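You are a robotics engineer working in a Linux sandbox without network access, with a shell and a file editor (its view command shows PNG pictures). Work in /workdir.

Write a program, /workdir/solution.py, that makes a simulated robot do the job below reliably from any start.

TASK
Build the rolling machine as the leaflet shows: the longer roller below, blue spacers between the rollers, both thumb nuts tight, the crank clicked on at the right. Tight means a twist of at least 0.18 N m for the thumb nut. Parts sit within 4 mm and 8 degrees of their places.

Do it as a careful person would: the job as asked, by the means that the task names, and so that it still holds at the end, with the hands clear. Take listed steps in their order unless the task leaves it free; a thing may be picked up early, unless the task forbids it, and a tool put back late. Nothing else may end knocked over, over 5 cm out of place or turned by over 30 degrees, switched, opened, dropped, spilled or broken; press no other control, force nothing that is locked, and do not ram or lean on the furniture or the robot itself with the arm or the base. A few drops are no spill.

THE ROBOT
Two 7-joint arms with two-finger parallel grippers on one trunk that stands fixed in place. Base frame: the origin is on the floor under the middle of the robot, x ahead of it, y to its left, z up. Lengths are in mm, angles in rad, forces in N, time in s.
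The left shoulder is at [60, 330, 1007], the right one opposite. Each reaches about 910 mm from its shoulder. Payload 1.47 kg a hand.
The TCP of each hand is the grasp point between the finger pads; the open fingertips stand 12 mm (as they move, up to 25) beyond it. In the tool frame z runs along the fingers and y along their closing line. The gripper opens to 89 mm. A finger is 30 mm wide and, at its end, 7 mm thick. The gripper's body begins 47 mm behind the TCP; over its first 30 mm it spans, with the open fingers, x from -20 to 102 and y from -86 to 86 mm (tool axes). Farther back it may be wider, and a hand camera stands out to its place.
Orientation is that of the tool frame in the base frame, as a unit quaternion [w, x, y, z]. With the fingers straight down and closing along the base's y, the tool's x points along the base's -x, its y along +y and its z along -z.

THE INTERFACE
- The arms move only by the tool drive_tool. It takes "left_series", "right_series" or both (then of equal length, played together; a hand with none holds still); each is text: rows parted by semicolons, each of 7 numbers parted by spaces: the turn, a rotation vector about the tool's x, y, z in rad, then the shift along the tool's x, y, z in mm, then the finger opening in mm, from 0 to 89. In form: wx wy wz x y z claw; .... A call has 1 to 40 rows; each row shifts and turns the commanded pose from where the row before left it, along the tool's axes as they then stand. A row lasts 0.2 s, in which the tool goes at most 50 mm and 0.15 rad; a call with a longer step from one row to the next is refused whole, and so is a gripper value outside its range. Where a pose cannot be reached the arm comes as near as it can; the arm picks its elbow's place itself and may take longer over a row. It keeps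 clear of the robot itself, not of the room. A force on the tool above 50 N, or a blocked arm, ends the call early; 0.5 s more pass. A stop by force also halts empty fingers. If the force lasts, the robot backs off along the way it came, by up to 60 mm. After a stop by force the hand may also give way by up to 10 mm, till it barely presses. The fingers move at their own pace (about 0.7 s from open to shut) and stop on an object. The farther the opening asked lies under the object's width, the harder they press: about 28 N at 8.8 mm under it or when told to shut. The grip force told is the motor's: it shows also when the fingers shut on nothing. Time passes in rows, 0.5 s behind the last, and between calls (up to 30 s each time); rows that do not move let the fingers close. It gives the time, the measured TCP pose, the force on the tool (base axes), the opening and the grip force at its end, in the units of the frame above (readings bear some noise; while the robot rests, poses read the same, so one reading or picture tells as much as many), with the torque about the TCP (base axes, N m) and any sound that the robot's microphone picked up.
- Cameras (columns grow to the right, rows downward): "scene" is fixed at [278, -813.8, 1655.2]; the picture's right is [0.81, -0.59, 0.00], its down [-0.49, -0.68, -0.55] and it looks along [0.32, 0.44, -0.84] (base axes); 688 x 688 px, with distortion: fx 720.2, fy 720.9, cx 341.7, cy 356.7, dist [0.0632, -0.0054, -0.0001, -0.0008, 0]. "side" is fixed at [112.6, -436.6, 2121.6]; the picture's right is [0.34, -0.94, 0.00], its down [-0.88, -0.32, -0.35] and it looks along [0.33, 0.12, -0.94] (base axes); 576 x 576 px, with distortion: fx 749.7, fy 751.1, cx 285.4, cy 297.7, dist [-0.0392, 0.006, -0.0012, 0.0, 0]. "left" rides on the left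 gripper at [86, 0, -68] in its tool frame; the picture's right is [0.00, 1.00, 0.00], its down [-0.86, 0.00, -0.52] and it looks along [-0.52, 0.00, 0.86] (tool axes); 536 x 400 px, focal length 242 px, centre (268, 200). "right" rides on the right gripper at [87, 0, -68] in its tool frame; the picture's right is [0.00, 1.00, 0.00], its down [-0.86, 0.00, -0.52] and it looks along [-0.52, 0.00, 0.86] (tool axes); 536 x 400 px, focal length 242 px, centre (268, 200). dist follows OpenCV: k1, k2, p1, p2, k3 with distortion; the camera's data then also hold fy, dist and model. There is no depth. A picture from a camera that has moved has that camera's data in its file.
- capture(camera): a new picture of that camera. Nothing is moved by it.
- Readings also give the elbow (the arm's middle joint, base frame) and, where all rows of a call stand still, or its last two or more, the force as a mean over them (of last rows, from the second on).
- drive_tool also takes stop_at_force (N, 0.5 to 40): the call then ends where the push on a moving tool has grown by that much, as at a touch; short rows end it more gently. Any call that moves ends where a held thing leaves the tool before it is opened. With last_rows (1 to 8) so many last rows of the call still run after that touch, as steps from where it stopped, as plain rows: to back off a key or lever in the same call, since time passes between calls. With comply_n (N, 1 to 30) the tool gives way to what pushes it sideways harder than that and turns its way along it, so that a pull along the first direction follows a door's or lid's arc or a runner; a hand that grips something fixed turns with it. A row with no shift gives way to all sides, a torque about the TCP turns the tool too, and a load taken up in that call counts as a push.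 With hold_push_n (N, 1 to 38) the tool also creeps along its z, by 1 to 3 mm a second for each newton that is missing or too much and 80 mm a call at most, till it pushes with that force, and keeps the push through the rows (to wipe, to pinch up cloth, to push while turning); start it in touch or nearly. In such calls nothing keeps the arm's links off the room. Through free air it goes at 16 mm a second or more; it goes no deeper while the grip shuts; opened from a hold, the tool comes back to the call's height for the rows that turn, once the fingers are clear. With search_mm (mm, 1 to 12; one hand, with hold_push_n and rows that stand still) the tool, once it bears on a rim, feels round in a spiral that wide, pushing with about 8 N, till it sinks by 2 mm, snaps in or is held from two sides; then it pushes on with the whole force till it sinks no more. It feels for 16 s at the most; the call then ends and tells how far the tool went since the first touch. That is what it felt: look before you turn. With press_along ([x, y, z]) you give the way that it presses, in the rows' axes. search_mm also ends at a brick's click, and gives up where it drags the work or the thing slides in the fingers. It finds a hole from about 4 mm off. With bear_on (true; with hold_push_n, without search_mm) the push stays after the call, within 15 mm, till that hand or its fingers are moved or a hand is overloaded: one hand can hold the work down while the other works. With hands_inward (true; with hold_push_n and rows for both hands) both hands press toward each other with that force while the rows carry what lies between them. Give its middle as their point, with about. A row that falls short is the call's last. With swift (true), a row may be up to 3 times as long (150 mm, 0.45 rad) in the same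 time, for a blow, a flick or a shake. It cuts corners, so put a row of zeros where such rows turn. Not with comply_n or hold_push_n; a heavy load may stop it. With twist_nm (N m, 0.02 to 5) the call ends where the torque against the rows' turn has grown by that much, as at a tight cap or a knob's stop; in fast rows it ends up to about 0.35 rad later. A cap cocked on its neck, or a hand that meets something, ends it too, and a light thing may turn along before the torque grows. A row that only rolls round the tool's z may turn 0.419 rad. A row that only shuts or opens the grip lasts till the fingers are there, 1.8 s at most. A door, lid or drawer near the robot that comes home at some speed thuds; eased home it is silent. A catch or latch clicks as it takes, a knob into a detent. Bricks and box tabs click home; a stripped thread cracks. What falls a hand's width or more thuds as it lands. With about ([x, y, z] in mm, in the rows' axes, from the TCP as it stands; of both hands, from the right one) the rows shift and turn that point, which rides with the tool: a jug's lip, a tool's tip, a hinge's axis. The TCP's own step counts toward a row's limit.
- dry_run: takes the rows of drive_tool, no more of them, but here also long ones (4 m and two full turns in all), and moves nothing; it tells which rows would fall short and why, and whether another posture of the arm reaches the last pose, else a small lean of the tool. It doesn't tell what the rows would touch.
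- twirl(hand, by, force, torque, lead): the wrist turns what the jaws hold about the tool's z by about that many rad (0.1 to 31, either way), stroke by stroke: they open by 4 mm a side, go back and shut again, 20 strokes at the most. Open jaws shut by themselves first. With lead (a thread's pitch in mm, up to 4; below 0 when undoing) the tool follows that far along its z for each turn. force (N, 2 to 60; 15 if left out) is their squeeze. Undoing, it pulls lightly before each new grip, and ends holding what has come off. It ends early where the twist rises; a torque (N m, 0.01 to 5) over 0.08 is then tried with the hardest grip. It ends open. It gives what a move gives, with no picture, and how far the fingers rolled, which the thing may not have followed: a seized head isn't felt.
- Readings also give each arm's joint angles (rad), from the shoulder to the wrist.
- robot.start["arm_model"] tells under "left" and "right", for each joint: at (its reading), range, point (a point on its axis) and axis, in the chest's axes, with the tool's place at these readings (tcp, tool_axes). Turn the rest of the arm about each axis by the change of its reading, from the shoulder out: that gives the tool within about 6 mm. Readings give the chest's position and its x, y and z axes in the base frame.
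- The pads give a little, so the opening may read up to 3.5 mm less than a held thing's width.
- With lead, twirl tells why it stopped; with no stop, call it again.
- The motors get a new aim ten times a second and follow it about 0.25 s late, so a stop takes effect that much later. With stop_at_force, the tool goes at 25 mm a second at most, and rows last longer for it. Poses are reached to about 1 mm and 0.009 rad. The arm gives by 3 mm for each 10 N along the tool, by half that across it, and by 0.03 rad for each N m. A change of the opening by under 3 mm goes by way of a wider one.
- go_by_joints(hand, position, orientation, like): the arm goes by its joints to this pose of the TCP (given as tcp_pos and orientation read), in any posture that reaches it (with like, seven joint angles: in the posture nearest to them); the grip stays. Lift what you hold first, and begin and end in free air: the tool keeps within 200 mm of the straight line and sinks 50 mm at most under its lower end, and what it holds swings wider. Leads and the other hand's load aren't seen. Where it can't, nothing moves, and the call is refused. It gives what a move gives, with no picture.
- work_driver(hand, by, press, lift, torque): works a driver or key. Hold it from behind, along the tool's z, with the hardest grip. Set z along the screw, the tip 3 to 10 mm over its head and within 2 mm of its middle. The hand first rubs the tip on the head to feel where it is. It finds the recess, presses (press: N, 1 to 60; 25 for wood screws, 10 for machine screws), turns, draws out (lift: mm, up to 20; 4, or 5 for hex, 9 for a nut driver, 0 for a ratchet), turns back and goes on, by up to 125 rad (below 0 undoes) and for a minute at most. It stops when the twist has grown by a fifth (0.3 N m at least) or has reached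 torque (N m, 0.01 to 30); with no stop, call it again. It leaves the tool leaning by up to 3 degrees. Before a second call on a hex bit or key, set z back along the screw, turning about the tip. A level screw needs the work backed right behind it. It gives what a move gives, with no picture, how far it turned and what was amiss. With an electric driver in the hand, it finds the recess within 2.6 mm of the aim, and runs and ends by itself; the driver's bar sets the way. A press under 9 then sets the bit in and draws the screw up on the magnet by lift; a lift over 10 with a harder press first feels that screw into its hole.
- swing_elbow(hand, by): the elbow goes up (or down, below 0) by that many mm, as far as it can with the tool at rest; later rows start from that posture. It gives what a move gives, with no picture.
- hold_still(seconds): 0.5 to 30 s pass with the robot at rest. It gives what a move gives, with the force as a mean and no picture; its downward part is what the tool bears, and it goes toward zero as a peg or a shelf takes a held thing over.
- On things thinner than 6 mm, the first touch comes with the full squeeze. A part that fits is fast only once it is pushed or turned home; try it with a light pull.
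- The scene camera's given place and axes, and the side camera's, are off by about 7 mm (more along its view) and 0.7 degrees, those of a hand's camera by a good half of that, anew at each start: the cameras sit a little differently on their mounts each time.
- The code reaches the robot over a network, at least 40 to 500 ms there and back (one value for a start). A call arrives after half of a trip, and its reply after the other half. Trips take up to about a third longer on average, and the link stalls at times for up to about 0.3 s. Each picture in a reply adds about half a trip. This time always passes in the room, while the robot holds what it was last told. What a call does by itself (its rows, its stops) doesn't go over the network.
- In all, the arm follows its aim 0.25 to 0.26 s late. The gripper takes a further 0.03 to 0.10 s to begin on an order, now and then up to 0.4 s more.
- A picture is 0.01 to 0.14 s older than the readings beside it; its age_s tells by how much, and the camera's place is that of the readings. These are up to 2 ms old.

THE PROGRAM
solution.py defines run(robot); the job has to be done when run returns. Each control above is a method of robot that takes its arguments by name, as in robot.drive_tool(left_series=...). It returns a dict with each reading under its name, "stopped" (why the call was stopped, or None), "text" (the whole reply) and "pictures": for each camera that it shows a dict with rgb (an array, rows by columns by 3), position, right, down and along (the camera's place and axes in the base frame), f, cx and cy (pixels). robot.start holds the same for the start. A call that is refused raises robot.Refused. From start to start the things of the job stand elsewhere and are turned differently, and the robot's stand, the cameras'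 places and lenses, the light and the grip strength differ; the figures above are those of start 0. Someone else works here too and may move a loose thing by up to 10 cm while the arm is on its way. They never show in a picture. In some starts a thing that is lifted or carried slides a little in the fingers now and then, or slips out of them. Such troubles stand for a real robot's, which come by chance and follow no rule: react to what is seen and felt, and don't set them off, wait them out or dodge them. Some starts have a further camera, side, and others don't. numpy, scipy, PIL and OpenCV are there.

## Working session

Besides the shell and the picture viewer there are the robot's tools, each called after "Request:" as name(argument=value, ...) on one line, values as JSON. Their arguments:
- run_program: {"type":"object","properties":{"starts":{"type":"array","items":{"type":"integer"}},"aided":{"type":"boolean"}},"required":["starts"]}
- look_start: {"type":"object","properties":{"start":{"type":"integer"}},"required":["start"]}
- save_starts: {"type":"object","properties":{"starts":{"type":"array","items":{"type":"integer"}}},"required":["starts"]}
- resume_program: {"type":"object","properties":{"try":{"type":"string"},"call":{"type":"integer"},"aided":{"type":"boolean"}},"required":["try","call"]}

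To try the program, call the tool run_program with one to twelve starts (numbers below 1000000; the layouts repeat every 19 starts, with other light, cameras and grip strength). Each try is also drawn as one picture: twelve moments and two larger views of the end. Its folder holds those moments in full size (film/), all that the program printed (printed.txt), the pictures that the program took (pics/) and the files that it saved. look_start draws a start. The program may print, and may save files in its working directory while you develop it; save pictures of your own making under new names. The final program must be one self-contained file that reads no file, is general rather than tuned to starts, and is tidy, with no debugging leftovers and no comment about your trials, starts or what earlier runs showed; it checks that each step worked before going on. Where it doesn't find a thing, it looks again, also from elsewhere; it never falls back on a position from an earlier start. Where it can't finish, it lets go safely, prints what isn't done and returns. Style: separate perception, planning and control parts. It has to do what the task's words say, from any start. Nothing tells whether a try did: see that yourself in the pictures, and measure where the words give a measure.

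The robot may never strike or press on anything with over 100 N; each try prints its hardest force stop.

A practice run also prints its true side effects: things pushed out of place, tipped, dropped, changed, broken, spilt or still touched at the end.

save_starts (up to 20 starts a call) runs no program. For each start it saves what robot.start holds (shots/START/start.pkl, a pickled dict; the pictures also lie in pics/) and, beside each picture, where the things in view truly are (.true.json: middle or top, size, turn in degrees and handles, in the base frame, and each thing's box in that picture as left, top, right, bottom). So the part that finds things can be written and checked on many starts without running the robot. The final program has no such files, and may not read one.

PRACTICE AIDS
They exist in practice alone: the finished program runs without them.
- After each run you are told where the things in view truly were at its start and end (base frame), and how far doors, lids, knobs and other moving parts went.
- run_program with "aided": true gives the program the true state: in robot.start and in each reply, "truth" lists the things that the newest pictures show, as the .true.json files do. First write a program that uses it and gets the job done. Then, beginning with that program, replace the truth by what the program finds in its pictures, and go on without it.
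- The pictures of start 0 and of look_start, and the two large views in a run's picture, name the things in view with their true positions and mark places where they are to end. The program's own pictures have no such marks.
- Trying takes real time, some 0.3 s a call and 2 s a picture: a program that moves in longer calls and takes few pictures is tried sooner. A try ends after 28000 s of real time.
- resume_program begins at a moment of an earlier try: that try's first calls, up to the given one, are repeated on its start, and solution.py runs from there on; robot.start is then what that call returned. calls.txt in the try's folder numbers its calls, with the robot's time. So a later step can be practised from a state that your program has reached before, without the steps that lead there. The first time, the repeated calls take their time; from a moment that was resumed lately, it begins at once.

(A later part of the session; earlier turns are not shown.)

```bash
cd /workdir; wc -l src/*; cat src/10_geometry.py src/20_perception.py
```

```text
  213 src/10_geometry.py
  595 src/20_perception.py
  295 src/30_planning.py
  148 src/40_control.py
  418 src/50_job.py
 1669 total
"""Builds the rolling machine of the leaflet with the right arm.

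The file has five parts: geometry (poses and the shapes of the kit), perception
(fitting those shapes to pictures), planning (grips that are in reach and clear),
control (guarded moves) and the job (the leaflet's steps, each with its check).
Lengths are in mm; angles are in degrees unless a name or comment says rad.
"""
import functools
import itertools
from dataclasses import dataclass, field

import cv2
import numpy as np
from scipy.spatial import ConvexHull, KDTree
from scipy.spatial.transform import Rotation, Slerp

# =============================================================================
# Geometry
# =============================================================================
X, Y, Z = np.eye(3)


def turn(axis, degrees):
    return Rotation.from_rotvec(np.radians(degrees) * np.asarray(axis, float)).as_matrix()


def pose(position=(0, 0, 0), rotation=None):
    matrix = np.eye(4)
    matrix[:3, 3] = position
    if rotation is not None:
        matrix[:3, :3] = rotation
    return matrix


def inverse(matrix):
    return pose(-matrix[:3, :3].T @ matrix[:3, 3], matrix[:3, :3].T)


def apply(matrix, points):
    return np.asarray(points, float) @ matrix[:3, :3].T + matrix[:3, 3]


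def shifted(matrix, shift):
    """The pose, moved along the axes that it is given in."""
    return pose(shift) @ matrix


def nudged(matrix, step):
    """The pose, moved along and turned (rad) about its own axes."""
    return matrix @ pose(step[:3], Rotation.from_rotvec(step[3:6]).as_matrix())


def rotation_vector(matrix):
    return Rotation.from_matrix(matrix[:3, :3]).as_rotvec()


def difference(a, b):
    """Distance and angle between two poses."""
    return np.linalg.norm(a[:3, 3] - b[:3, 3]), np.degrees(np.linalg.norm(rotation_vector(inverse(a) @ b)))


def heading(vector):
    return np.degrees(np.arctan2(vector[1], vector[0]))


def hand_axes(side, tilt=0.0):
    """Fingers down with the camera towards heading `side`; a positive tilt lifts the camera."""
    return turn(Z, side) @ turn(Y, -tilt) @ np.diag([1.0, -1.0, -1.0])


def box(low, high, bevel=0.0):
    low, high = np.array(low, float), np.array(high, float)
    signs = np.array(list(itertools.product((-1, 1), repeat=3)))
    half = np.abs(high - low) / 2
    insets = bevel * (1 - np.eye(3)) if bevel else [0]
    return np.concatenate([(low + high) / 2 + signs * (half - inset) for inset in insets])


def rod(axis, radius, start, end, bevel=0.6, at=(0, 0, 0)):
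    """A cylinder along axis number `axis`."""
    angles = np.linspace(0, 2 * np.pi, 36, endpoint=False)
    rings = ((radius - bevel, start), (radius, start + bevel), (radius, end - bevel), (radius - bevel, end))
    points = [np.c_[r * np.cos(angles), r * np.sin(angles), np.full(len(angles), a)] for r, a in rings]
    return np.roll(np.concatenate(points), axis + 1, axis=1) + at


def placed(shape, matrix):
    """A shape is a list of convex solids, each given by its corners."""
    return [apply(matrix, solid) for solid in shape]


# The frame's axes: x away from the robot, y along the rollers to the left, z up from the table.
POST_Y, POST_TOP, STUD_X, STUD_TOP = 83.2, 125.3, 19.5, 147.0
PIN_X, PIN_TOP, LEDGE_TOP = -53.0, 91.0, 77.0
LOWER_AXIS, UPPER_AXIS, BRIDGE_SEAT = 70.0, 100.0, 126.5
STUB_ROOT, STUB_END = 98.0, 112.0
LEFT, RIGHT = 1, -1


def frame_shape():
    solids = [box((-60, -100, 0), (54.8, 100, 7), 0.5)]
    for y in (POST_Y, -POST_Y):
        solids.append(box((-25.9, y - 7, 0), (25.9, y + 7, 61), 0.5))
        solids.append(box((-72, y - 5, 65.7), (-24, y + 5, LEDGE_TOP), 0.5))
        solids += [box((s * 8.6, y - 7, 0), (s * 25.9, y + 7, POST_TOP), 0.6) for s in (-1, 1)]
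    return solids


def slider_shape(height):
    return [box((-7.9, -6.9, 0), (7.9, 6.9, height), 0.8), box((-11.9, -2.3, 0), (11.9, 2.3, height), 0.8)]


FRAME = frame_shape()
STUDS = [rod(2, 3, POST_TOP, STUD_TOP, at=(s * STUD_X, s * POST_Y, 0)) for s in (LEFT, RIGHT)]
PINS = [rod(2, 3, LEDGE_TOP, PIN_TOP, at=(PIN_X, s * POST_Y, 0)) for s in (LEFT, RIGHT)]
ROLLER_BODY = rod(1, 14, -75, 75, 1.0)
CRANK_THROW = 45.0
HEIGHTS = {"spacer": 14, "pressure block": 18, "thumb nut": 14}
SHAPES = {
    "drive roller": [ROLLER_BODY, rod(1, 8, -STUB_ROOT, 93, 1.0), rod(1, 5, -STUB_END, 0, 1.0)],
    "plain roller": [ROLLER_BODY, rod(1, 8, -93, 93, 1.0)],
    "bridge plate": [box((-28, -95, 0), (28, 95, 8), 0.3)],
    "feed plate": [box((-23, -95, 0), (23, 95, 4), 0.3)] + [box((-23, s * 63.5, 0), (23, s * 69.5, 16), 0.5) for s in (-1, 1)],
    "spacer": slider_shape(HEIGHTS["spacer"]),
    "pressure block": slider_shape(HEIGHTS["pressure block"]),
    "thumb nut": [rod(2, 13.4, 3, HEIGHTS["thumb nut"], 0.8), rod(2, 7, 0, 4, 0.5)],
    "crank": [rod(2, 11, 0, 18, 1.0), box((0, -6.7, 0), (CRANK_THROW, 6.7, 6), 0.5),
              rod(2, 6.7, 0, 6, at=(CRANK_THROW, 0, 0)), rod(2, 8, 6, 42, 2.3, at=(CRANK_THROW, 0, 0))],
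}

LONG_PARTS = ("drive roller", "plain roller", "bridge plate", "feed plate")
SLIDERS = ("spacer", "pressure block")


def seat(kind, end):
    """The part's place in the frame's axes; `end` tells the post, where there are two of a kind."""
    if kind == "crank":
        return pose((0, -STUB_ROOT, LOWER_AXIS), np.array([-Z, X, -Y]).T)
    return pose({"drive roller": (0, 0, LOWER_AXIS), "plain roller": (0, 0, UPPER_AXIS),
                 "spacer": (0, end * POST_Y, LOWER_AXIS + 8), "pressure block": (0, end * POST_Y, UPPER_AXIS + 8),
                 "bridge plate": (0, 0, BRIDGE_SEAT), "thumb nut": (end * STUD_X, end * POST_Y, BRIDGE_SEAT + 8),
                 "feed plate": (PIN_X, 0, LEDGE_TOP)}[kind])


def symmetries(kind):
    """Turns about its z that leave the part as it was."""
    turns = {"drive roller": [0], "crank": [0], "thumb nut": range(0, 360, 30)}.get(kind, (0, 180))
    return [pose(rotation=turn(Z, angle)) for angle in turns]


@functools.cache
def lies(kind):
    """The ways in which a small part can rest on the level z = 0, upright first, with the headings that differ."""
    if kind in SLIDERS:
        ways = [(rotation, range(0, 180, 15)) for rotation in (np.eye(3), turn(X, 90), turn(Y, 90))]
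    elif kind == "thumb nut":
        ways = [(np.eye(3), [0]), (turn(X, 180), [0]), (turn(X, 90), range(0, 360, 15))]
    else:
        ways = [(rotation, range(0, 360, 12)) for rotation in (np.eye(3), *(turn(X, s * 90) @ turn(Z, -s * 4) for s in (-1, 1)))]
    return [(resting(kind, rotation), yaws) for rotation, yaws in ways]


def resting(kind, rotation):
    """The pose in which the part, turned like this, rests on the level z = 0 over the origin."""
    corners = np.concatenate(SHAPES[kind]) @ rotation.T
    middle = (corners.min(axis=0) + corners.max(axis=0)) / 2
    return pose((-middle[0], -middle[1], -corners[:, 2].min()), rotation)


def surface_points(solids, spacing):
    """Points spread over the faces of the solids."""
    points = list(solids)
    for solid in solids:
        for a, b, c in solid[ConvexHull(solid).simplices]:
            steps = int(max(np.linalg.norm(b - a), np.linalg.norm(c - a), np.linalg.norm(c - b)) / spacing) + 1
            u, v = np.array([(i, j) for i in range(steps + 1) for j in range(steps + 1 - i)]).T / steps
            points.append(a + np.outer(u, b - a) + np.outer(v, c - a))
    points = np.concatenate(points)
    return points[np.unique(np.round(points / (0.6 * spacing)), axis=0, return_index=True)[1]]


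@functools.cache
def shape_points(kind):
    return surface_points(FRAME + STUDS + PINS if kind == "frame" else SHAPES[kind], 4.0)


PALM = [np.r_[box((-24, -54, -54), (24, 54, -56)), box((-40, -54, -138), (40, 54, -140))],
        box((-46, -56, -260), (46, 56, -140)), box((-56, -20, -124), (0, 20, -80))]
CAMERA_BODY = np.r_[box((70, -20, -108), (118, 20, -60)), box((35, -8, -135), (45, 8, -115))]
CAMERA_IN_TOOL = np.array([87.0, 0.0, -68.0])
OPEN = 89.0


def link_angle(opening):
    """The fingers swing on 55 mm links; this is the links' angle (rad) to the closing line."""
    return np.arccos((opening / 2 - 9) / 55)


def fingertip(opening):
    """How far the fingertips stand beyond the TCP."""
    return 55 * np.sin(link_angle(opening)) - 30


def gripper_shape(opening):
    """The two fingers and their links, in tool axes."""
    tip, y, crank = fingertip(opening), opening / 2, link_angle(opening) - 0.54
    outer_link = [(y + 20, tip - 44), (y + 36, tip - 60), (35 + 57 * np.cos(crank), 57 * np.sin(crank) - 91), (35, -91), (y + 5, tip - 55)]
    finger = [box((-15.5, y, tip - 45), (15.5, y + 7, tip)), box((-11, y + 4, tip - 48), (11, y + 13, tip - 10)),
              np.r_[box((-16, y + 3, tip - 54), (16, y + 20, tip - 37)), box((-16, 8, -92), (16, 35, -80))],
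              np.array([(x, *corner) for corner in outer_link for x in (-10, 10)])]
    return finger + [solid * (1, -1, 1) for solid in finger]


# =============================================================================
# Perception
# =============================================================================
def chroma(colours):
    """Log red/green and log blue/green: these don't change with brightness."""
    logs = np.log(colours + 5.0)
    return np.stack([logs[..., 0] - logs[..., 1], logs[..., 2] - logs[..., 1]], axis=-1)


def ramp(value, zero, one):
    return np.clip((value - zero) / (one - zero), 0, 1)


@dataclass
class Lens:
    """What is learnt of the hand camera: its offset on the mount, and the table's hue in it."""
    mount: np.ndarray = field(default_factory=lambda: np.zeros(6))
    table_hue: np.ndarray = field(default_factory=lambda: np.zeros(2))


TABLE_GUESS = 740.0
SLID = 2.2      # a held part that is seen this far from where it was gripped has slid
PALM_IN_VIEW = box((30, -50, -75), (45, 50, -53))
MATERIALS = {"frame": "red", "bridge plate": "red", "spacer": "blue", "pressure block": "brass", "crank": "grey",
             "thumb nut": "black", "drive roller": "grey", "plain roller": "grey", "feed plate": "grey"}


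class View:
    """One picture of the hand camera, with the tool's pose and what the hand hides in it."""

    def __init__(self, picture, tool, opening, lens):
        self.image = picture["rgb"].astype(np.float32)
        self.size = np.array(self.image.shape[1::-1])
        u, _, v = np.linalg.svd(np.array([picture["right"], picture["down"], picture["along"]], float).T)
        self.given = pose(picture["position"], u @ v)
        self.focal = picture["f"]
        self.centre = np.array([picture["cx"], picture["cy"]]) - 0.5
        self.tool, self.lens = tool, lens
        self.hand = placed([*gripper_shape(opening), PALM_IN_VIEW], tool)
        self._smooth = cv2.GaussianBlur(self.image, (0, 0), 0.8)
        self._maps = {}
        on_table = self.likeness("table") > 0.5
        self.table_light = np.median(self._smooth[on_table, 1]) if np.count_nonzero(on_table) > 2000 else 120.0

    @property
    def camera(self):
        return nudged(self.given, self.lens.mount)

    def project(self, points, camera=None):
        local = apply(inverse(self.camera if camera is None else camera), points)
        return local[..., :2] / np.maximum(local[..., 2:], 4.0) * self.focal + self.centre

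    def on_level(self, pixel, z):
        """The point at height z that the pixel shows."""
        camera = self.camera
        ray = camera[:3, :3] @ np.append((np.asarray(pixel) - self.centre) / self.focal, 1)
        return camera[:3, 3] + ray * (z - camera[2, 3]) / min(ray[2], -1e-3)

    def scale_at(self, point):
        """Pixels per mm."""
        return self.focal / max(apply(inverse(self.camera), point)[2], 20.0)

    def shows(self, point, margin=0):
        pixel = self.project(point)
        ahead = apply(inverse(self.camera), point)[2] > 20
        return ahead and np.all(pixel > margin) and np.all(pixel < self.size - 1 - margin)

    def silhouette(self, solids, grow=0):
        mask = np.zeros(self.image.shape[:2], np.uint8)
        for solid in solids:
            hull = cv2.convexHull(self.project(solid).astype(np.float32))
            cv2.fillConvexPoly(mask, np.int32(np.round(hull * 8)), 1, shift=3)
        if grow:
            mask = cv2.dilate(mask, cv2.getStructuringElement(cv2.MORPH_ELLIPSE, (2 * grow + 1,) * 2))
        return mask > 0

    def likeness_of(self, colours, material):
        """From 0 to 1: how much the colours look like the material."""
        hue = chroma(colours) - self.lens.table_hue
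        red, blue, light = hue[..., 0], hue[..., 1], colours[..., 1]
        if material == "table":
            return ramp(np.abs(red), 0.09, 0.04) * ramp(np.abs(blue), 0.14, 0.07) * ramp(light, 25, 45)
        if material == "red":
            return ramp(red + 1.2 * np.minimum(blue, 0), 0.2, 0.5) * ramp(red, 0.3, 0.6)
        if material == "blue":
            return ramp(blue - red, 0.15, 0.55)
        if material == "brass":
            glaring, mirroring_red = ramp(light, 205, 230), ramp(-blue, 0.5, 0.7) * ramp(red, 0.5, 0.7)
            return np.maximum.reduce([ramp(-blue - 1.1 * np.abs(red), 0.04, 0.25), glaring, mirroring_red])
        light = light / self.table_light
        neutral = ramp(red + 0.5 * blue, 0.04, 0.12) * ramp(red, -0.05, 0.03)
        if material == "black":
            neutral = neutral * ramp(light, 0.95, 0.7)
        return np.maximum(neutral, ramp(light, 0.5, 0.33)) * ramp(np.abs(red - blue), 0.6, 0.35)

    def likeness(self, material):
        if material not in self._maps:
            self._maps[material] = self.likeness_of(self._smooth, material).astype(np.float32)
        return self._maps[material]


def learn_table_hue(image):
    """The table is the greenest of the large, lit areas."""
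    colours = cv2.GaussianBlur(np.float32(image), (0, 0), 2).reshape(-1, 3)
    hues = chroma(colours[colours[:, 1] > np.percentile(colours[:, 1], 45)])
    return np.median(hues[hues[:, 0] < np.percentile(hues[:, 0], 55)], axis=0)


def outline(view, solids, covers=(), spacing=2.5):
    """Points on the outline of the solids, with their pixels and outward normals in the picture."""
    camera = view.camera
    hulls = []
    for solid in [*solids, *covers]:
        pixels = view.project(solid, camera)
        order = cv2.convexHull(pixels.astype(np.float32), returnPoints=False).ravel()
        sides = np.roll(pixels[order], -1, axis=0) - pixels[order]
        lengths = np.maximum(np.linalg.norm(sides, axis=1), 1e-9)
        hulls.append((solid[order], pixels[order], lengths, np.c_[sides[:, 1], -sides[:, 0]] / lengths[:, None]))
    found = []
    for number, (corners, _, lengths, normals) in enumerate(hulls[:len(solids)]):
        depths = apply(inverse(camera), corners)[:, 2]
        if depths.min() < 15:
            continue
        run = np.r_[0, np.cumsum(lengths)]
        stations = np.arange(spacing / 2, run[-1], spacing)
< truncated lines 346-528 >
...p.cumprod(hidden[::-1], axis=0).sum(axis=0)
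    edge = area.origin + area.CELL * np.c_[area.cells[0] - depth, columns]
    behind = np.abs(edge[:, 1] - frame[1, 3]) < 50
    slope, offset = np.polyfit(edge[behind, 1], edge[behind, 0], 1)
    on_line = edge[np.abs(edge[:, 0] - offset - slope * edge[:, 1]) < 12, 1]
    low, high = on_line.min() - 10, on_line.max() + 10
    corners = [(offset + slope * y + back, y, frame[2, 3] + up) for y in (low, high) for back, up in ((0, 0), (155, 275), (300, 0))]
    return np.array(corners)


@dataclass(eq=False)
class Part:
    kind: str
    pose: np.ndarray
    support: float = 1.0

    @property
    def solids(self):
        return placed(SHAPES[self.kind], self.pose)

    @property
    def points(self):
        return apply(self.pose, shape_points(self.kind))

    @property
    def foot(self):
        """The point under the part's middle, on what it rests on."""
        corners = np.concatenate(self.solids)
        return np.r_[(corners.min(axis=0) + corners.max(axis=0))[:2] / 2, corners[:, 2].min()]

    @property
    def upright(self):
        return self.pose[2, 2] > 0.9


def refit(views, part, covers, reach=4.0, rise=0.5):
    """The part's pose once more, as it rests: free to slide and turn, and to be `rise` higher or lower."""
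    foot = pose(part.foot)
    shape = placed(SHAPES[part.kind], inverse(foot) @ part.pose)
    yaw = 0 if part.kind == "thumb nut" and abs(part.pose[2, 2]) > 0.9 else 15
    fit = fit_outline(views, shape, MATERIALS[part.kind], foot, (reach, reach, rise, 0, 0, yaw), reach, covers)
    return Part(part.kind, fit.pose @ inverse(foot) @ part.pose, fit.support if fit.points > 15 else 0.0)


def clearest(views, solids, covers, count=4):
    """The views that show the solids largest and least hidden."""
    def worth(view):
        mask = view.silhouette(solids)
        free = np.count_nonzero(mask & ~view.silhouette([*view.hand, *covers], 2)) / max(np.count_nonzero(mask), 1)
        framed = np.mean([view.shows(point, 5) for point in corners[::max(len(corners) // 12, 1)]])
        return (free * framed) ** 4 * view.scale_at(corners[0])

    corners = np.concatenate(solids)
    ranked = sorted(((worth(view), number) for number, view in enumerate(views) if view.shows(corners.mean(axis=0))))
    return [views[number] for value, number in ranked[::-1][:count] if value > 0.01]


def tell_roller(views, roller, covers):
    """The roller under its right name and the right way round, told by how far its ends reach."""
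    votes = np.nansum(WORKSPACE.layers(views, "grey", roller.pose[2, 3], covers) - 0.6, axis=0) - 0.05

    def score(part):
        cells = np.argwhere(WORKSPACE.footprint(SHAPES[part.kind], heading(part.pose[:, 0]), 60)) - 59.5
        return votes[WORKSPACE.cell(part.pose[:2, 3] + cells * WORKSPACE.CELL)].sum()

    return max((Part(kind, roller.pose @ pose((0, shift, 0), turn(Z, yaw))) for shift in range(-24, 25, 2)
                for kind, yaw in (("plain roller", 0), ("drive roller", 0), ("drive roller", 180))), key=score)


RACK_LEVELS = {"drive roller": 8, "plain roller": 8, "bridge plate": 20, "feed plate": 20}


def find_long_parts(views, kind, level, allowed, covers):
    """Rollers and plates are found by their footprints."""
    sought = "plain roller" if "roller" in kind else kind
    rest = pose((0, 0, level + (14 if "roller" in kind else 0)))
    shape = placed(SHAPES[sought], rest)
    values = WORKSPACE.agreed(views, MATERIALS[kind], shape[0][:, 2].mean(), covers)
    found = []
    for score, x, y, yaw in WORKSPACE.matches(values, shape, range(0, 180, 3), 4, allowed):
        part = Part(sought, pose((x, y, 0), turn(Z, yaw)) @ rest)
        chosen = clearest(views, part.solids, covers) if score > 0.35 else []
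        if chosen:
            part = refit(chosen, part, covers, 6.0)
            if "roller" in kind:
                part = refit(chosen, tell_roller(chosen, part, covers), covers)
            part.support *= likeness_within(chosen, part.solids, MATERIALS[kind], covers) or 0
            found.append(part)
    return [part for part in found if part.kind == kind]


def centre_of(mask):
    moments = cv2.moments(np.uint8(mask), True)
    return np.array([moments["m10"], moments["m01"]]) / max(moments["m00"], 1)


def blob_at(view, material, place):
    """The patch of the material that the view shows over the place."""
    labels = cv2.connectedComponents(np.uint8((view.likeness(material) > 0.5) & ~view.silhouette(view.hand, 1)))[1]
    touched = labels[view.silhouette([box(place + (-6, -6, 3), place + (6, 6, 9))])]
    return labels == (np.bincount(touched[touched > 0]).argmax() if touched.any() else -1)


def agreement(view, part, blob, covers=()):
    """From 0 to 1: how far the part's silhouette and the blob are the same, where nothing hides them."""
    mask, free = view.silhouette(part.solids), ~view.silhouette([*view.hand, *covers])
    return np.count_nonzero(mask & blob & free) / max(np.count_nonzero((mask | blob) & free), 1)


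def match_blob(view, blob, kind, place, lie, yaws):
    """The part laid under the blob at each of the headings, as (agreement, part)."""
    middle = view.on_level(centre_of(blob), place[2] + 8)
    for yaw in yaws:
        part = Part(kind, pose(place, turn(Z, yaw)) @ lie)
        part.pose = shifted(part.pose, middle - view.on_level(centre_of(view.silhouette(part.solids)), place[2] + 8))
        yield agreement(view, part, blob), part


def recognise(views, kind, place, covers, ways, expected=None):
    """The part that best explains what the views show at the place, lying in one of the ways; None if none does."""
    blobs = [(view, blob_at(view, MATERIALS[kind], place)) for view in views]
    blobs = [(view, blob) for view, blob in blobs if blob.any()]
    guesses = [expected] if expected and blobs else []
    for lie, yaws in ways:
        matches = [match for view, blob in blobs[:3] for match in match_blob(view, blob, kind, place, lie, yaws)]
        guesses += [part for value, part in sorted(matches, key=lambda match: -match[0])[:3] if value > 0.4]
    options = []
    for guess in guesses:
        part = refit(views, guess, covers)
        part.support *= np.mean([agreement(view, part, blob, covers) for view, blob in blobs]) ** 0.5
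        options.append((part.support + 0.03 * (guess is expected), part))
    return max(options, key=lambda option: option[0], default=(0, None))[1]


def find_bare_table(views, table, covers):
    """Two maps: where the bare table is seen, and what lies within the table's edges."""
    seen = np.nan_to_num(np.fmax.reduce(WORKSPACE.layers(views, "table", table, covers))) > 0.5
    _, labels, sizes, _ = cv2.connectedComponentsWithStats(cv2.morphologyEx(np.uint8(seen), cv2.MORPH_OPEN, np.ones((5, 5))))
    bare = np.uint8(labels == 1 + sizes[1:, cv2.CC_STAT_AREA].argmax())
    return bare, cv2.fillConvexPoly(np.zeros_like(bare), cv2.convexHull(cv2.findNonZero(bare)), 1)


def find_small_parts(views, kind, level, weights, covers, ways):
    """Small parts are blobs of their material that stand out from what lies round them."""
    values = WORKSPACE.agreed(views, MATERIALS[kind], level + 6, covers)
    values = (cv2.blur(values, (7, 7)) - 0.7 * cv2.blur(values, (31, 31))) * weights
    found = []
    for _ in range(8):
        cell = np.unravel_index(values.argmax(), values.shape)
        if values[cell] < 0.28:
            break
        cv2.circle(values, (int(cell[1]), int(cell[0])), 12, 0, -1)
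        place = WORKSPACE.points(level)[cell]
        found.append(recognise(clearest(views, [box(place - (15, 15, 0), place + 15)], covers), kind, place, covers, ways))
    return [part for part in found if part]


def overlap(part, other):
    """Whether two parts claim the same place."""
    points = part.points[::5] * (1, 1, 0.3)
    return np.mean(KDTree(other.points * (1, 1, 0.3)).query(points)[0] < 5) > 0.25


def fit_held(view, part):
    """The held part (in tool axes) as the view shows it, and whether it has slid on the pads."""
    attitude, guess = pose(rotation=part.pose[:3, :3]), view.tool @ pose(part.pose[:3, 3])
    shape = placed(SHAPES[part.kind], attitude)
    points = outline(view, placed(shape, guess), view.hand)[0]

    def slide(fit):
        """How far it has moved across the line of sight; one view tells little along that line."""
        rows = (view.project(apply(fit.pose @ inverse(guess), points)) - view.project(points))[:, 1]
        return np.median(np.abs(rows) / [view.scale_at(point) for point in points])

    near, far = (fit_outline([view], shape, MATERIALS[part.kind], guess, spread, reach, bleed=1.0)
                 for spread, reach in (((1.5, 1, 1, 1, 2, 1), 3), ((5, 1, 5, 1, 8, 1), 9)))
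    fit = far if far.support > near.support + (0.1 if slide(far) > SLID else 0.3) else near
    note("  in hand", near.points, near.support, inverse(guess) @ near.pose, slide(near), far.support, inverse(guess) @ far.pose, slide(far))
    return inverse(view.tool) @ fit.pose @ attitude, fit is far or slide(fit) > SLID or fit.support < 0.3


def in_front(view, solids, others):
    """Those of the other solids that hide some of the solids."""
    eye = view.camera[:3, 3]
    rays = surface_points(solids, 5.0) - eye
    hiding = []
    for other in others:
        faces = ConvexHull(other).equations
        slopes = rays @ faces[:, :3].T
        shares = -(faces[:, :3] @ eye + faces[:, 3]) / np.where(slopes == 0, 1e-9, slopes)
        enter, leave = np.where(slopes < 0, shares, 0).max(axis=1), np.where(slopes >= 0, shares, 2).min(axis=1)
        if np.any((enter < leave) & (enter < 0.985)):
            hiding.append(other)
    return hiding


def presence(view, kind, place, others):
    """From 0 to 1: how well a view of the post's outside shows the part at the place."""
    solids = placed(SHAPES[kind], place)
    value = likeness_within([view], solids, MATERIALS[kind], in_front(view, solids, others)) or 0.0
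    if kind == "plain roller":      # the roller below looks the same, but doesn't hide the spacer's top
        value *= 1 - (likeness_within([view], placed([rod(1, 6, -93, -91)], place), "blue") or 0.0)
    return value


@dataclass
class Scene:
    """What is known of the table and the things on it."""
    frame: np.ndarray
    leaflet: list = field(default_factory=list)
    loose: list = field(default_factory=list)
    built: list = field(default_factory=list)
    failed: list = field(default_factory=list)      # tool poses at which taking a part went wrong
    tumbled: set = field(default_factory=set)       # kinds of which a part may lie anywhere and any way up
    room: np.ndarray = None     # for each cell of the workspace: how far it is from the table's edge

    @property
    def table(self):
        return self.frame[2, 3]

    @property
    def machine(self):
        return [*placed(FRAME + STUDS + PINS, self.frame), *(solid for part in self.built for solid in part.solids)]

    def loose_of(self, kind):
        return [part for part in self.loose if part.kind == kind]

    def covers(self, level, kind):
        """The solids that may hide a loose part of the kind that rests on the level."""
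        long_parts = [] if kind in LONG_PARTS else [part for part in self.loose if part.kind in LONG_PARTS]
        solids = self.machine + self.leaflet + [solid for part in long_parts for solid in part.solids]
        return [solid for solid in solids if solid[:, 2].max() > level + 13]

    def obstacles(self, without=None):
        """Points on all things."""
        points = [part.points for part in self.loose + self.built if part is not without]
        points += [surface_points(self.leaflet, 12.0)] if self.leaflet else []
        return np.concatenate([apply(self.frame, shape_points("frame")), *points])

    def shelves(self, bare, within):
        """The levels on which a dropped part may have come to rest, each with a map of its extent."""
        yield self.table, within
        yield self.table + 7.5, within * (1 - cv2.erode(bare, np.ones((5, 5))))
        for plate in [part for part in self.loose + self.built if "plate" in part.kind]:
            corners = np.int32(WORKSPACE.cell(plate.solids[0]))[::-1].T
            yield plate.solids[0][:, 2].max(), cv2.fillConvexPoly(np.zeros_like(bare), cv2.convexHull(corners.copy()), 1)

    def add(self, found, least):
        """Takes on the parts that are seen well enough and don't claim another's place, the best seen first."""
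        for part in sorted(found, key=lambda part: -part.support):
            if part.support > least and not any(overlap(part, other) for other in self.loose):
                self.loose.append(part)

    def ways_to_lie(self, kind):
        return lies(kind) if kind in self.tumbled else lies(kind)[:1]

    def update(self, views, kinds, missed=None):
        """Finds the loose parts of these kinds anew; one of the kind `missed` is also sought in unusual places."""
        self.loose, table = [], self.table
        bare, within = find_bare_table(views, table, self.covers(table, None))
        self.room = cv2.distanceTransform(within, cv2.DIST_L2, 3) * WORKSPACE.CELL
        off_frame = np.any(np.abs(apply(inverse(self.frame), WORKSPACE.points(0))[..., :2]) > (60, 100), axis=-1)
        in_the_open = (self.room > 6) * ramp(cv2.blur(np.float32(bare | 1 - within), (45, 45)), 0.35, 0.5)

        def find(kind, level, weights):
            if kind in LONG_PARTS:
                return find_long_parts(views, kind, level, off_frame & (self.room > 25), self.covers(level, kind))
            return find_small_parts(views, kind, level, weights, self.covers(level, kind), self.ways_to_lie(kind))

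        found = [part for kind in kinds if kind in LONG_PARTS for part in find(kind, table + RACK_LEVELS[kind], None)]
        self.add(found + (find(missed, table, None) if missed in LONG_PARTS else []), 0.3)
        self.add([part for kind in kinds if kind not in LONG_PARTS for part in find(kind, table, in_the_open)], 0.3)
        if missed and missed not in LONG_PARTS:
            found = [part for shelf in self.shelves(bare, np.uint8(self.room > 6)) for part in find(missed, *shelf)]
            self.add(found, 0.2 if missed in SLIDERS else 0.36)

    def look_closely(self, views, part):
        """The loose part as close views show it, where it was expected; None if it isn't there."""
        covers = self.covers(part.foot[2], part.kind)
        if part.kind in self.tumbled and part.kind not in LONG_PARTS:
            seen = recognise(views, part.kind, part.foot, covers, lies(part.kind), part)
        else:
            seen = refit(views, part, covers)
        filled = seen and likeness_within(views[-1:], seen.solids, MATERIALS[part.kind], covers)
        note("  seen", part.kind, *((seen.support, filled, inverse(part.pose) @ seen.pose) if seen else ()))
        return seen if filled and filled > 0.5 and seen.support > 0.22 else None
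```

```bash
cd /workdir; cat src/30_planning.py; cat dev/off.py; cat dev/hook.py; cat dev/mk.sh
```

```text
# =============================================================================
# Planning
# =============================================================================
class Kinematics:
    """The arm's joint angles for a tool pose, in the posture with the elbow up."""
    USUAL = np.array([0.0, -0.3, 0.0, 1.9, 0.0, 1.0, 0.0])

    def __init__(self, start, name):
        model = start["arm_model"][name]
        chest = np.array(start["chest position"])
        self.at, self.limits = np.array(model["at"]), np.array(model["range"])
        self.axes = np.array(model["axis"]) / np.linalg.norm(model["axis"], axis=1)[:, None]
        self.points = np.array(model["point"]) + chest
        self.tool = pose(model["tcp"] + chest, Rotation.from_matrix(np.array(model["tool_axes"]).T).as_matrix())

    def forward(self, angles):
        """The tool's pose and its Jacobian, with lengths in units of 300 mm."""
        chain, axes, points = np.eye(4), [], []
        turns = Rotation.from_rotvec(self.axes * (angles - self.at)[:, None]).as_matrix()
        for axis, point, rotation in zip(self.axes, self.points, turns):
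            axes.append(chain[:3, :3] @ axis)
            points.append(apply(chain, point))
            chain = chain @ pose(point - rotation @ point, rotation)
        tool = chain @ self.tool
        return tool, np.r_[np.cross(axes, tool[:3, 3] - np.array(points)).T / 300, np.array(axes).T]

    def bearing(self, tool):
        return heading(apply(tool, (0, 0, -250)) - self.points[0])

    def side(self, tool, roll=0.0):
        """The camera's heading, counted on from the arm's as the wrist, at about `roll` rad, has turned it."""
        expected = self.bearing(tool) - np.degrees(roll)
        return expected + (heading(tool[:3, 1]) + 90 - expected + 180) % 360 - 180

    def solve(self, tool, margin=0.1):
        """Joint angles that keep clear of the limits and of a stretched elbow; None where there are none."""
        bearing = self.bearing(tool)
        usual = self.USUAL + np.radians([bearing, 0, 0, 0, 0, 0, bearing - self.side(tool)])
        low, high = self.limits[:, 0] + margin, self.limits[:, 1] - margin
        low[3] = 0.72
        angles = usual.copy()
        for step in range(40):
            reached, jacobian = self.forward(angles)
            error = np.r_[(tool[:3, 3] - reached[:3, 3]) / 300, rotation_vector(tool @ inverse(reached))]
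            if step > 10 and np.abs(error).max() < 0.003:
                return angles
            drift = 0.4 * (usual - angles) * [0, 0, 1, 0, 0, 0, 0] if step < 10 else np.zeros(7)
            change = drift + jacobian.T @ np.linalg.solve(jacobian @ jacobian.T + 0.003 * np.eye(6), error - jacobian @ drift)
            angles = np.clip(angles + change / max(1, np.abs(change).max() / 0.4), low, high)
        return None


def hand_shape(opening):
    return [*gripper_shape(opening), *PALM, CAMERA_BODY]


@functools.cache
def hand_points(opening):
    return surface_points(hand_shape(opening), 12.0)


@functools.cache
def hand_faces(opening):
    return [ConvexHull(solid).equations for solid in hand_shape(opening)]


def clearance(tool, opening, obstacles):
    """The least gap between the hand and the obstacles' points."""
    local = apply(inverse(tool), obstacles)
    local = local[np.all(np.abs(local - (30, 0, -110)) < (100, 110, 170), axis=1)]
    gaps = [(local @ faces[:, :3].T + faces[:, 3]).max(axis=1).min() for faces in hand_faces(opening) if len(local)]
    return min(gaps, default=25.0)


def route(scene, start, goal, sides, body, via=(), low=False):
    """Poses from over the start to over the goal, on which the points of `body` pass well above all things.

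    `sides` are the camera's headings at both ends; `via` are places on the table to pass over.
    A `low` route climbs only where it has to.
    """
    obstacles = scene.obstacles()
    relief = np.full(WORKSPACE.cells, scene.table + 45, np.float32)
    np.maximum.at(relief, WORKSPACE.cell(obstacles), obstacles[:, 2])
    relief = cv2.dilate(relief, cv2.getStructuringElement(cv2.MORPH_ELLIPSE, (21, 21))) + 18

    corners = np.array([point[:2] for point in (start[:3, 3], *via, goal[:3, 3])])
    run = np.r_[0, np.cumsum(np.linalg.norm(np.diff(corners, axis=0), axis=1) + 1e-6)]
    leans = Rotation.from_matrix([turn(Z, -side) @ tool[:3, :3] for side, tool in zip(sides, (start, goal))])
    angle = np.hypot(sides[1] - sides[0], np.degrees((leans[0].inv() * leans[1]).magnitude()))
    shares = np.linspace(0, 1, int(max(run[-1] / 33, angle / 7.5)) + 2)
    path = [pose([*(np.interp(share * run[-1], run, axis) for axis in corners.T), 0],
                 turn(Z, np.interp(share, (0, 1), sides)) @ Slerp((0, 1), leans)(share).as_matrix()) for share in shares]

    heights = np.array([(relief[WORKSPACE.cell(points)] - points[:, 2]).max() for points in (apply(tool, body) for tool in path)])
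    heights[[0, -1]] = np.maximum(heights[[0, -1]], (start[2, 3], goal[2, 3]))
    steps = np.arange(len(path))
    if low:
        heights = (heights - 22 * np.abs(steps[:, None] - steps)).max(axis=1)
    else:
        for first, last in itertools.combinations(steps, 2):
            heights = np.maximum(heights, np.interp(steps, (first, last), heights[[first, last]], left=0, right=0))
    return [shifted(tool, height * Z) for tool, height in zip(path, heights)]


GRIP_DEPTHS = {"spacer": 8, "pressure block": 11, "thumb nut": 11}


def way_in(kind):
    """Shifts from its seat, in the frame's axes, at which the part is looked at, brought on, lined up and let go."""
    level = seat(kind, 0)[2, 3]
    if kind == "crank":
        return np.outer([STUB_END - STUB_ROOT + 12, STUB_END - STUB_ROOT + 4, 0], -Y)
    if kind == "feed plate":
        return np.array([(-12, 0, STUD_TOP + 8 - level), (-12, 0, PIN_TOP + 8 - level), (0, 0, PIN_TOP + 8 - level), (0, 0, 0)])
    if kind in SLIDERS:
        return np.outer(POST_TOP - level + np.array([24, 2, GRIP_DEPTHS[kind] + 1 - HEIGHTS[kind]]), Z)
    over = (POST_TOP + 17 if "roller" in kind else STUD_TOP + 3) - level
    return np.outer([over + 8, over, 0], Z)


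@dataclass(eq=False)
class Grip:
    tool: np.ndarray    # the tool's pose in the part's axes
    width: float
    opening: float      # on the way to the part
    cost: float = 0.0
    slack: float = 2.5  # by how much the width may be off

    @property
    def release(self):
        """The opening for letting go."""
        return self.width + 6


def grip_at(point, depth, side, tilt, width, opening, cost=0.0, aside=0.0):
    """A grip that has the part's `point` `depth` behind the shut fingertips and `aside` towards the camera."""
    tool = pose(point, hand_axes(side, tilt)) @ pose((-aside, 0, depth - fingertip(width)))
    return Grip(tool, width, opening, cost)


def fitting_grips(kind):
    """Grips in which the part can be put into the machine."""
    if "roller" in kind:
        return [grip_at((0, 0, 0), 7, side, 15, 28, 46) for side in (90, -90)]
    if kind == "bridge plate":
        return [grip_at((0, 0, 4), depth, side, tilt, 56, 74, cost) for side in (90, -90)
                for depth, tilt, cost in ((9, 0, 0), (9, 15, 1), (9, 30, 2), (3, 0, 2))]
    if kind == "feed plate":
        return [grip_at((0, y, 16), 10.5 - tilt / 5, side, tilt, 6, 20, abs(tilt - 10) / 10, -tilt / 4)
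                for y in (66.5, -66.5) for side in (0, 180) for tilt in (0, 10, 20)]
    if kind == "crank":
        return [grip_at((0, 0, 12.5), 6, 0, 45, 22, 40, aside=-7)]
    width, sides = (14, (0, 180)) if kind in SLIDERS else (27.5, range(0, 360, 30))
    return [grip_at((0, 0, HEIGHTS[kind]), GRIP_DEPTHS[kind], side, 0, width, width + 16) for side in sides]


def holds(kind):
    """Where a small part can be pinched, as (point, closing line, width, cost)."""
    across = [turn(Z, angle) @ X for angle in range(0, 180, 30)]
    if kind == "crank":
        return [hold for line in across for hold in (((0, 0, 9), line, 22, 0), ((CRANK_THROW, 0, 28), line, 16, 1.5))]
    if kind == "thumb nut":
        return [((0, 0, 8.5), line, 27.5, 0) for line in across] + [((0, 0, 7), Z, 14, 1)]
    return [((0, 0, HEIGHTS[kind] / 2), line, width, 0) for line, width in ((X, 24), (Y, 14), (Z, HEIGHTS[kind]))]


def carrying_grips(part, tilts=(0, 15, -15, 30, 45)):
    """Grips that will do for laying a small part somewhere else, with the fingers just clear of what it rests on."""
    grips = []
    for (point, line, width, cost), side, tilt in itertools.product(holds(part.kind), (90, -90), tilts):
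        point, line = apply(part.pose, point), part.pose[:3, :3] @ line
        if abs(line[2]) < 0.2:
            aside, lean = -tilt / 5, np.radians(abs(tilt))
            depth = min((point[2] - part.foot[2] - 2 - (15.5 - abs(aside)) * np.sin(lean)) / np.cos(lean), 7)
            tool = grip_at(point, depth, heading(line) + side, tilt, width, 0, aside=aside).tool
            grips.append(Grip(inverse(part.pose) @ tool, width, width + 16, cost + abs(tilt - tilts[0]) / 15, slack=7))
    return [grip for grip in grips if clearance(grip.tool, grip.opening, shape_points(part.kind)) > 3]


def tipped(part, grip, angle):
    """The part's rotation once the hand has swung it by the angle about the closing line."""
    return turn((part.pose @ grip.tool)[:3, 1], -angle) @ part.pose[:3, :3]


def toppled(part, grip):
    """The part's rotation once it has been tipped onto its next face; a slider is the same either way up."""
    rotation = tipped(part, grip, 90)
    return rotation @ turn(X, 180) if part.kind in SLIDERS and rotation[2, 2] < -0.9 else rotation


def onward_grips(part):
    """Grips for fitting an upright part, or for tipping another one nearer to upright."""
    if part.upright:
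        return fitting_grips(part.kind)
    return [grip for grip in carrying_grips(part, (55, 45)) if toppled(part, grip)[2, 2] > part.pose[2, 2] + 0.5]


def near(points, place, radius):
    return points[np.linalg.norm(points[:, :2] - place[:2], axis=1) < radius]


@dataclass
class Plan:
    part: Part
    grip: Grip
    target: np.ndarray      # where the part is let go: its seat in the frame's axes, or a place in the base frame
    rest: Part = None       # how it lies afterwards, if it is only laid somewhere else


LOOK_HEIGHTS = (70, 30)
SPOTS = [(x, y, 0) for y in (-250, -290, -210, -330) for x in (-20, -70, 30, -120)]
SWING = 75


class Planner:
    """Plans what to do with one loose part, among all the other things."""

    def __init__(self, kinematics, scene, part):
        self.kinematics, self.scene, self.part = kinematics, scene, part
        self.obstacles = scene.obstacles(part)

    def cost(self, tool, grip, level):
        """How awkward it is to come down into the tool pose over the level; infinite where it can't be done."""
        fingers, body = (np.concatenate(placed(shape, tool))[:, 2].min() - level
                         for shape in (gripper_shape(grip.width), [*PALM, CAMERA_BODY]))
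        if fingers < 0 or body < 8:
            return np.inf
        tools = [shifted(tool, height * Z) for height in (0, 15, *LOOK_HEIGHTS)]
        gap = min(clearance(each, grip.opening, near(self.obstacles, tool[:3, 3], 300)) for each in tools)
        if gap < 1.5:
            return np.inf
        postures = [self.kinematics.solve(each) for each in (tool, tools[2])]
        if any(angles is None for angles in postures):
            return np.inf
        failures = sum(max(difference(tool, failed)) < 12 for failed in self.scene.failed)
        return grip.cost + 0.3 * abs(postures[0][6]) + 0.5 * abs(postures[0][4]) + (12 - min(gap, 12)) / 4 + 5 * failures

    def ranked(self, part, grips):
        """Those of the grips in which the part can be taken, as (cost, grip), the best first."""
        level = min(part.foot[2], self.scene.table + 8) if part.kind in LONG_PARTS else part.foot[2]
        options = [(self.cost(part.pose @ grip.tool, grip, level), grip) for grip in grips]
        return sorted((option for option in options if np.isfinite(option[0])), key=lambda option: option[0])

    def fitting(self, end):
        """The best way to take the part straight to its seat; None if there is none."""
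        part, frame, kinematics = self.part, self.scene.frame, self.kinematics
        options = []
        for cost, grip in self.ranked(part, fitting_grips(part.kind) if part.upright else []):
            for symmetry in symmetries(part.kind):
                target = seat(part.kind, end) @ symmetry
                tools = [frame @ shifted(target, shift) @ grip.tool for shift in way_in(part.kind)]
                roll = abs(np.radians(kinematics.bearing(tools[-1]) - kinematics.side(tools[-1])))
                if roll < 2.6:
                    options.append((cost + roll, tools, Plan(part, grip, target)))
        obstacles = near(self.obstacles, frame[:3, 3], 300)
        for _, tools, plan in sorted(options, key=lambda option: option[0]):
            if all(kinematics.solve(tool) is not None and clearance(tool, plan.grip.release, obstacles) > 0 for tool in tools):
                return plan
        return None

    def laying(self, grip, swing, spot):
        """A way to lay the part on the spot, swung over by `swing`, and what that and taking it again cost."""
        part, table = self.part, self.scene.table
        rest = Part(part.kind, spot @ resting(part.kind, toppled(part, grip) if swing else part.pose[:3, :3]))
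        if any(len(near(self.obstacles, solid.mean(axis=0), 35)) for solid in rest.solids):
            return np.inf, None
        place = spot @ resting(part.kind, tipped(part, grip, swing))
        fingers = np.concatenate(placed(gripper_shape(grip.width), place @ grip.tool))[:, 2].min()
        place = shifted(place, max(table + 0.5 - fingers, 0) * Z)
        cost = self.cost(place @ grip.tool, grip, table)
        onward = self.ranked(rest, onward_grips(rest)[:4]) if np.isfinite(cost) else []
        return (cost + onward[0][0], Plan(part, grip, place, rest)) if onward else (np.inf, None)

    def moving(self):
        """The best way to lay a small part on a bare spot, nearer to upright if it can be; None if there is none."""
        part, scene = self.part, self.scene
        if part.kind in LONG_PARTS:
            return None
        spots = apply(scene.frame, SPOTS)
        ways = [(carrying_grips(part), 0)] if part.upright else [(onward_grips(part), SWING), (carrying_grips(part), 0)]
        for grips, swing in ways:
            takings = self.ranked(part, grips)[:4]
            for spot in spots[scene.room[WORKSPACE.cell(spots)] > 60]:
                options = [(first + cost, plan) for first, grip in takings for yaw in range(0, 360, 30)
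                           for cost, plan in [self.laying(grip, swing, pose(spot, turn(Z, yaw)))] if plan]
                if options:
                    return min(options, key=lambda option: option[0])[1]
        return None


def camera_pose(position, side, tilt):
    """The tool pose that brings the camera to the position."""
    return pose(position, hand_axes(side, tilt)) @ pose(-CAMERA_IN_TOOL)


import sys,glob,pickle,time
sys.path.insert(0,'/workdir/dev')
import numpy as np
np.set_printoptions(suppress=True,linewidth=200,precision=2)
for f in sorted(glob.glob('/workdir/src/*.py')): exec(compile(open(f).read(),f,'exec'))
def toolpose(st,h='right'):
    q=st[h+'_orientation']; return pose(st[h+'_tcp_pos'],Rotation.from_quat([q[1],q[2],q[3],q[0]]).as_matrix())
def views(path,lens):
    S=pickle.load(open(path,'rb'))
    return [View(s['pictures']['right'],toolpose(s['state']),s['state']['right_gripper_width'],lens) for s in S],S
def draw(v,sets,k=1.0,crop=None,gam=0.7):
    im=(255*(v.image[...,::-1]/255)**gam).astype(np.uint8); o=np.zeros(2)
    if crop is not None:
        c,r=crop; o=np.clip(np.round(c).astype(int)-r,0,v.size-2*r); im=im[o[1]:o[1]+2*r,o[0]:o[0]+2*r]
    im=cv2.resize(im,None,fx=k,fy=k,interpolation=cv2.INTER_CUBIC)
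    for n,(sol,cov) in enumerate(sets):
        for a in outline(v,sol,cov)[1]: cv2.circle(im,tuple(np.int32(((a-o+.5)*k-.5)*16)),8,[(0,255,255),(255,0,255),(255,255,0),(0,255,0)][n%4],-1,cv2.LINE_AA,4)
    return im
def grid(ims,cols,name='/workdir/pics/a.png'):
    h=max(i.shape[0] for i in ims); w=max(i.shape[1] for i in ims); M=np.zeros(((len(ims)+cols-1)//cols*h,cols*w,3),np.uint8)
    for k,im in enumerate(ims): M[k//cols*h:k//cols*h+im.shape[0],k%cols*w:k%cols*w+im.shape[1]]=im if im.ndim==3 else im[...,None]
    cv2.imwrite(name,M)

def note(*a): pass
def show(*a): pass
def back(v):
    if isinstance(v, list): return [back(x) for x in v]
    if isinstance(v, tuple) and len(v) == 3 and isinstance(v[0], str) and v[0] == '@':
        o = object.__new__(globals()[v[1]]); o.__dict__.update({k: back(x) for k, x in v[2].items()}); return o
    return v
def state(run,n=None):
    f=sorted(glob.glob(f'/workdir/runs/{run}/state*.pkl'),key=lambda f:int(f.split('state')[-1][:-4]))
    f=f[-1] if n is None else f'/workdir/runs/{run}/state{n:03d}.pkl'
    return {k:back(v) for k,v in pickle.load(open(f,'rb')).items()}
def shot(run,n,lens):
    s=pickle.load(open(f'/workdir/runs/{run}/shot{n:03d}.pkl','rb'))
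    v=View(s['pictures']['right'],toolpose(s['state']),s['state']['right_gripper_width'],lens); v.truth=s['truth']; return v
def tp(t):
    n={'gap spacer':'spacer'}.get(t['name'],t['name']); c=np.array(t['centre'])
    if n=='crank': a=np.radians(t['yaw']); return n,pose(c-21*np.array([np.cos(a),np.sin(a),1]),turn(Z,t['yaw']))
    if 'roller' in n: R=turn(Z,t['yaw']+180); return n,pose(c+(R[:,1]*9.5 if 'drive' in n else 0),R)
    return n,pose(c-[0,0,t['size'][2]/2],turn(Z,t['yaw']+90))


# ---- development hooks (not part of the final program) ----
import pickle as _pk, builtins as _b, traceback as _tb
np.set_printoptions(suppress=True, linewidth=250, precision=2)
_log = open('log.txt', 'w'); _n = [0, 0, 0]
def _fmt(a):
    if isinstance(a, np.ndarray) and a.shape == (4, 4):
        return '<%s %s>' % (a[:3, 3].round(1), np.degrees(rotation_vector(a)).round(1))
    if isinstance(a, (list, tuple)): return '(' + ' '.join(_fmt(x) for x in a) + ')'
    if isinstance(a, (float, np.floating)): return '%.2f' % a
    return str(a)
def note(*a):
    _log.write(' '.join(_fmt(x) for x in a) + '\n'); _log.flush()
def show(v, *sets):
    im = (255 * (v.image[..., ::-1] / 255) ** 0.7).astype(np.uint8); k = 2
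    im = cv2.resize(im, None, fx=k, fy=k, interpolation=cv2.INTER_CUBIC)
    for n, sol in enumerate(sets):
        if len(sol):
            for a in outline(v, sol, v.hand)[1]: cv2.circle(im, tuple(np.int32(((a + .5) * k - .5) * 16)), 8, [(0, 255, 255), (255, 255, 0), (255, 0, 255)][n % 3], -1, cv2.LINE_AA, 4)
    cv2.imwrite('show%03d.jpg' % _n[0], im); note('    SHOW', _n[0]); _n[0] += 1
def mark(b):
    d = {k: v for k, v in b.__dict__.items() if k not in ('robot', 'hand')}
    def plain(v):
        if isinstance(v, list): return [plain(x) for x in v]
        if hasattr(v, '__dict__'): return ('@', type(v).__name__, {k: plain(x) for k, x in v.__dict__.items()})
        return v
    _pk.dump({k: plain(v) for k, v in d.items()}, open('state%03d.pkl' % _n[1], 'wb')); note('MARK', _n[1])
def _restore(b, blob):
    import base64, zlib
    def back(v):
        if isinstance(v, list): return [back(x) for x in v]
        if isinstance(v, tuple) and len(v) == 3 and isinstance(v[0], str) and v[0] == '@':
            o = object.__new__(globals()[v[1]]); o.__dict__.update({k: back(x) for k, x in v[2].items()}); return o
        return v
    b.__dict__.update({k: back(v) for k, v in _pk.loads(zlib.decompress(base64.b64decode(blob))).items()})
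class _Spy:
    def __init__(s, r): s._r = r; s.start = r.start; s.Refused = r.Refused; s.last = r.start
    def __getattr__(s, name):
        f = getattr(s._r, name)
        def g(**k):
            _n[1] += 1
            try: r = f(**k)
            except s.Refused as e:
                note('      #%d' % _n[1], name, 'REFUSED', e); raise
            if name == 'capture':
                _pk.dump(dict(pictures=r['pictures'], truth=r.get('truth'), state={k: v for k, v in s.last.items() if k not in ('pictures', 'arm_model')}), open('shot%03d.pkl' % _n[2], 'wb')); note('      #%d' % _n[1], 'SHOT', _n[2]); _n[2] += 1
            elif 'right_tcp_pos' in r:
                s.last = r
                note('      #%d' % _n[1], name, len(k.get('right_series', '').split(';')), {a: b for a, b in k.items() if 'series' not in a and a not in ('hand', 'like', 'position', 'orientation')} or '', 't', r['time'], r['right_tcp_pos'], 'F', r['right_contact_force'], 'M', r['right_torque'], 'w', r['right_gripper_width'], r['right_gripper_force'], 'q', np.round(r['right_joint angles'], 1), r['stopped'] or '', {a: b for a, b in r.items() if a not in s.start and a != 'truth' and 'mean force' not in a and 'joints allow' not in a} or '')
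            else: note('      #%d' % _n[1], name, r['text'][:400])
            return r
        return g
_run = run
def run(robot):
    try: _run(_Spy(robot))
    except Exception: note(_tb.format_exc()); print(_tb.format_exc()[-600:])
#!/bin/sh
cd /workdir && cat src/*.py dev/hook.py "$@" > solution.py && python3 -c "import ast;ast.parse(open('solution.py').read())" && wc -l solution.py
```

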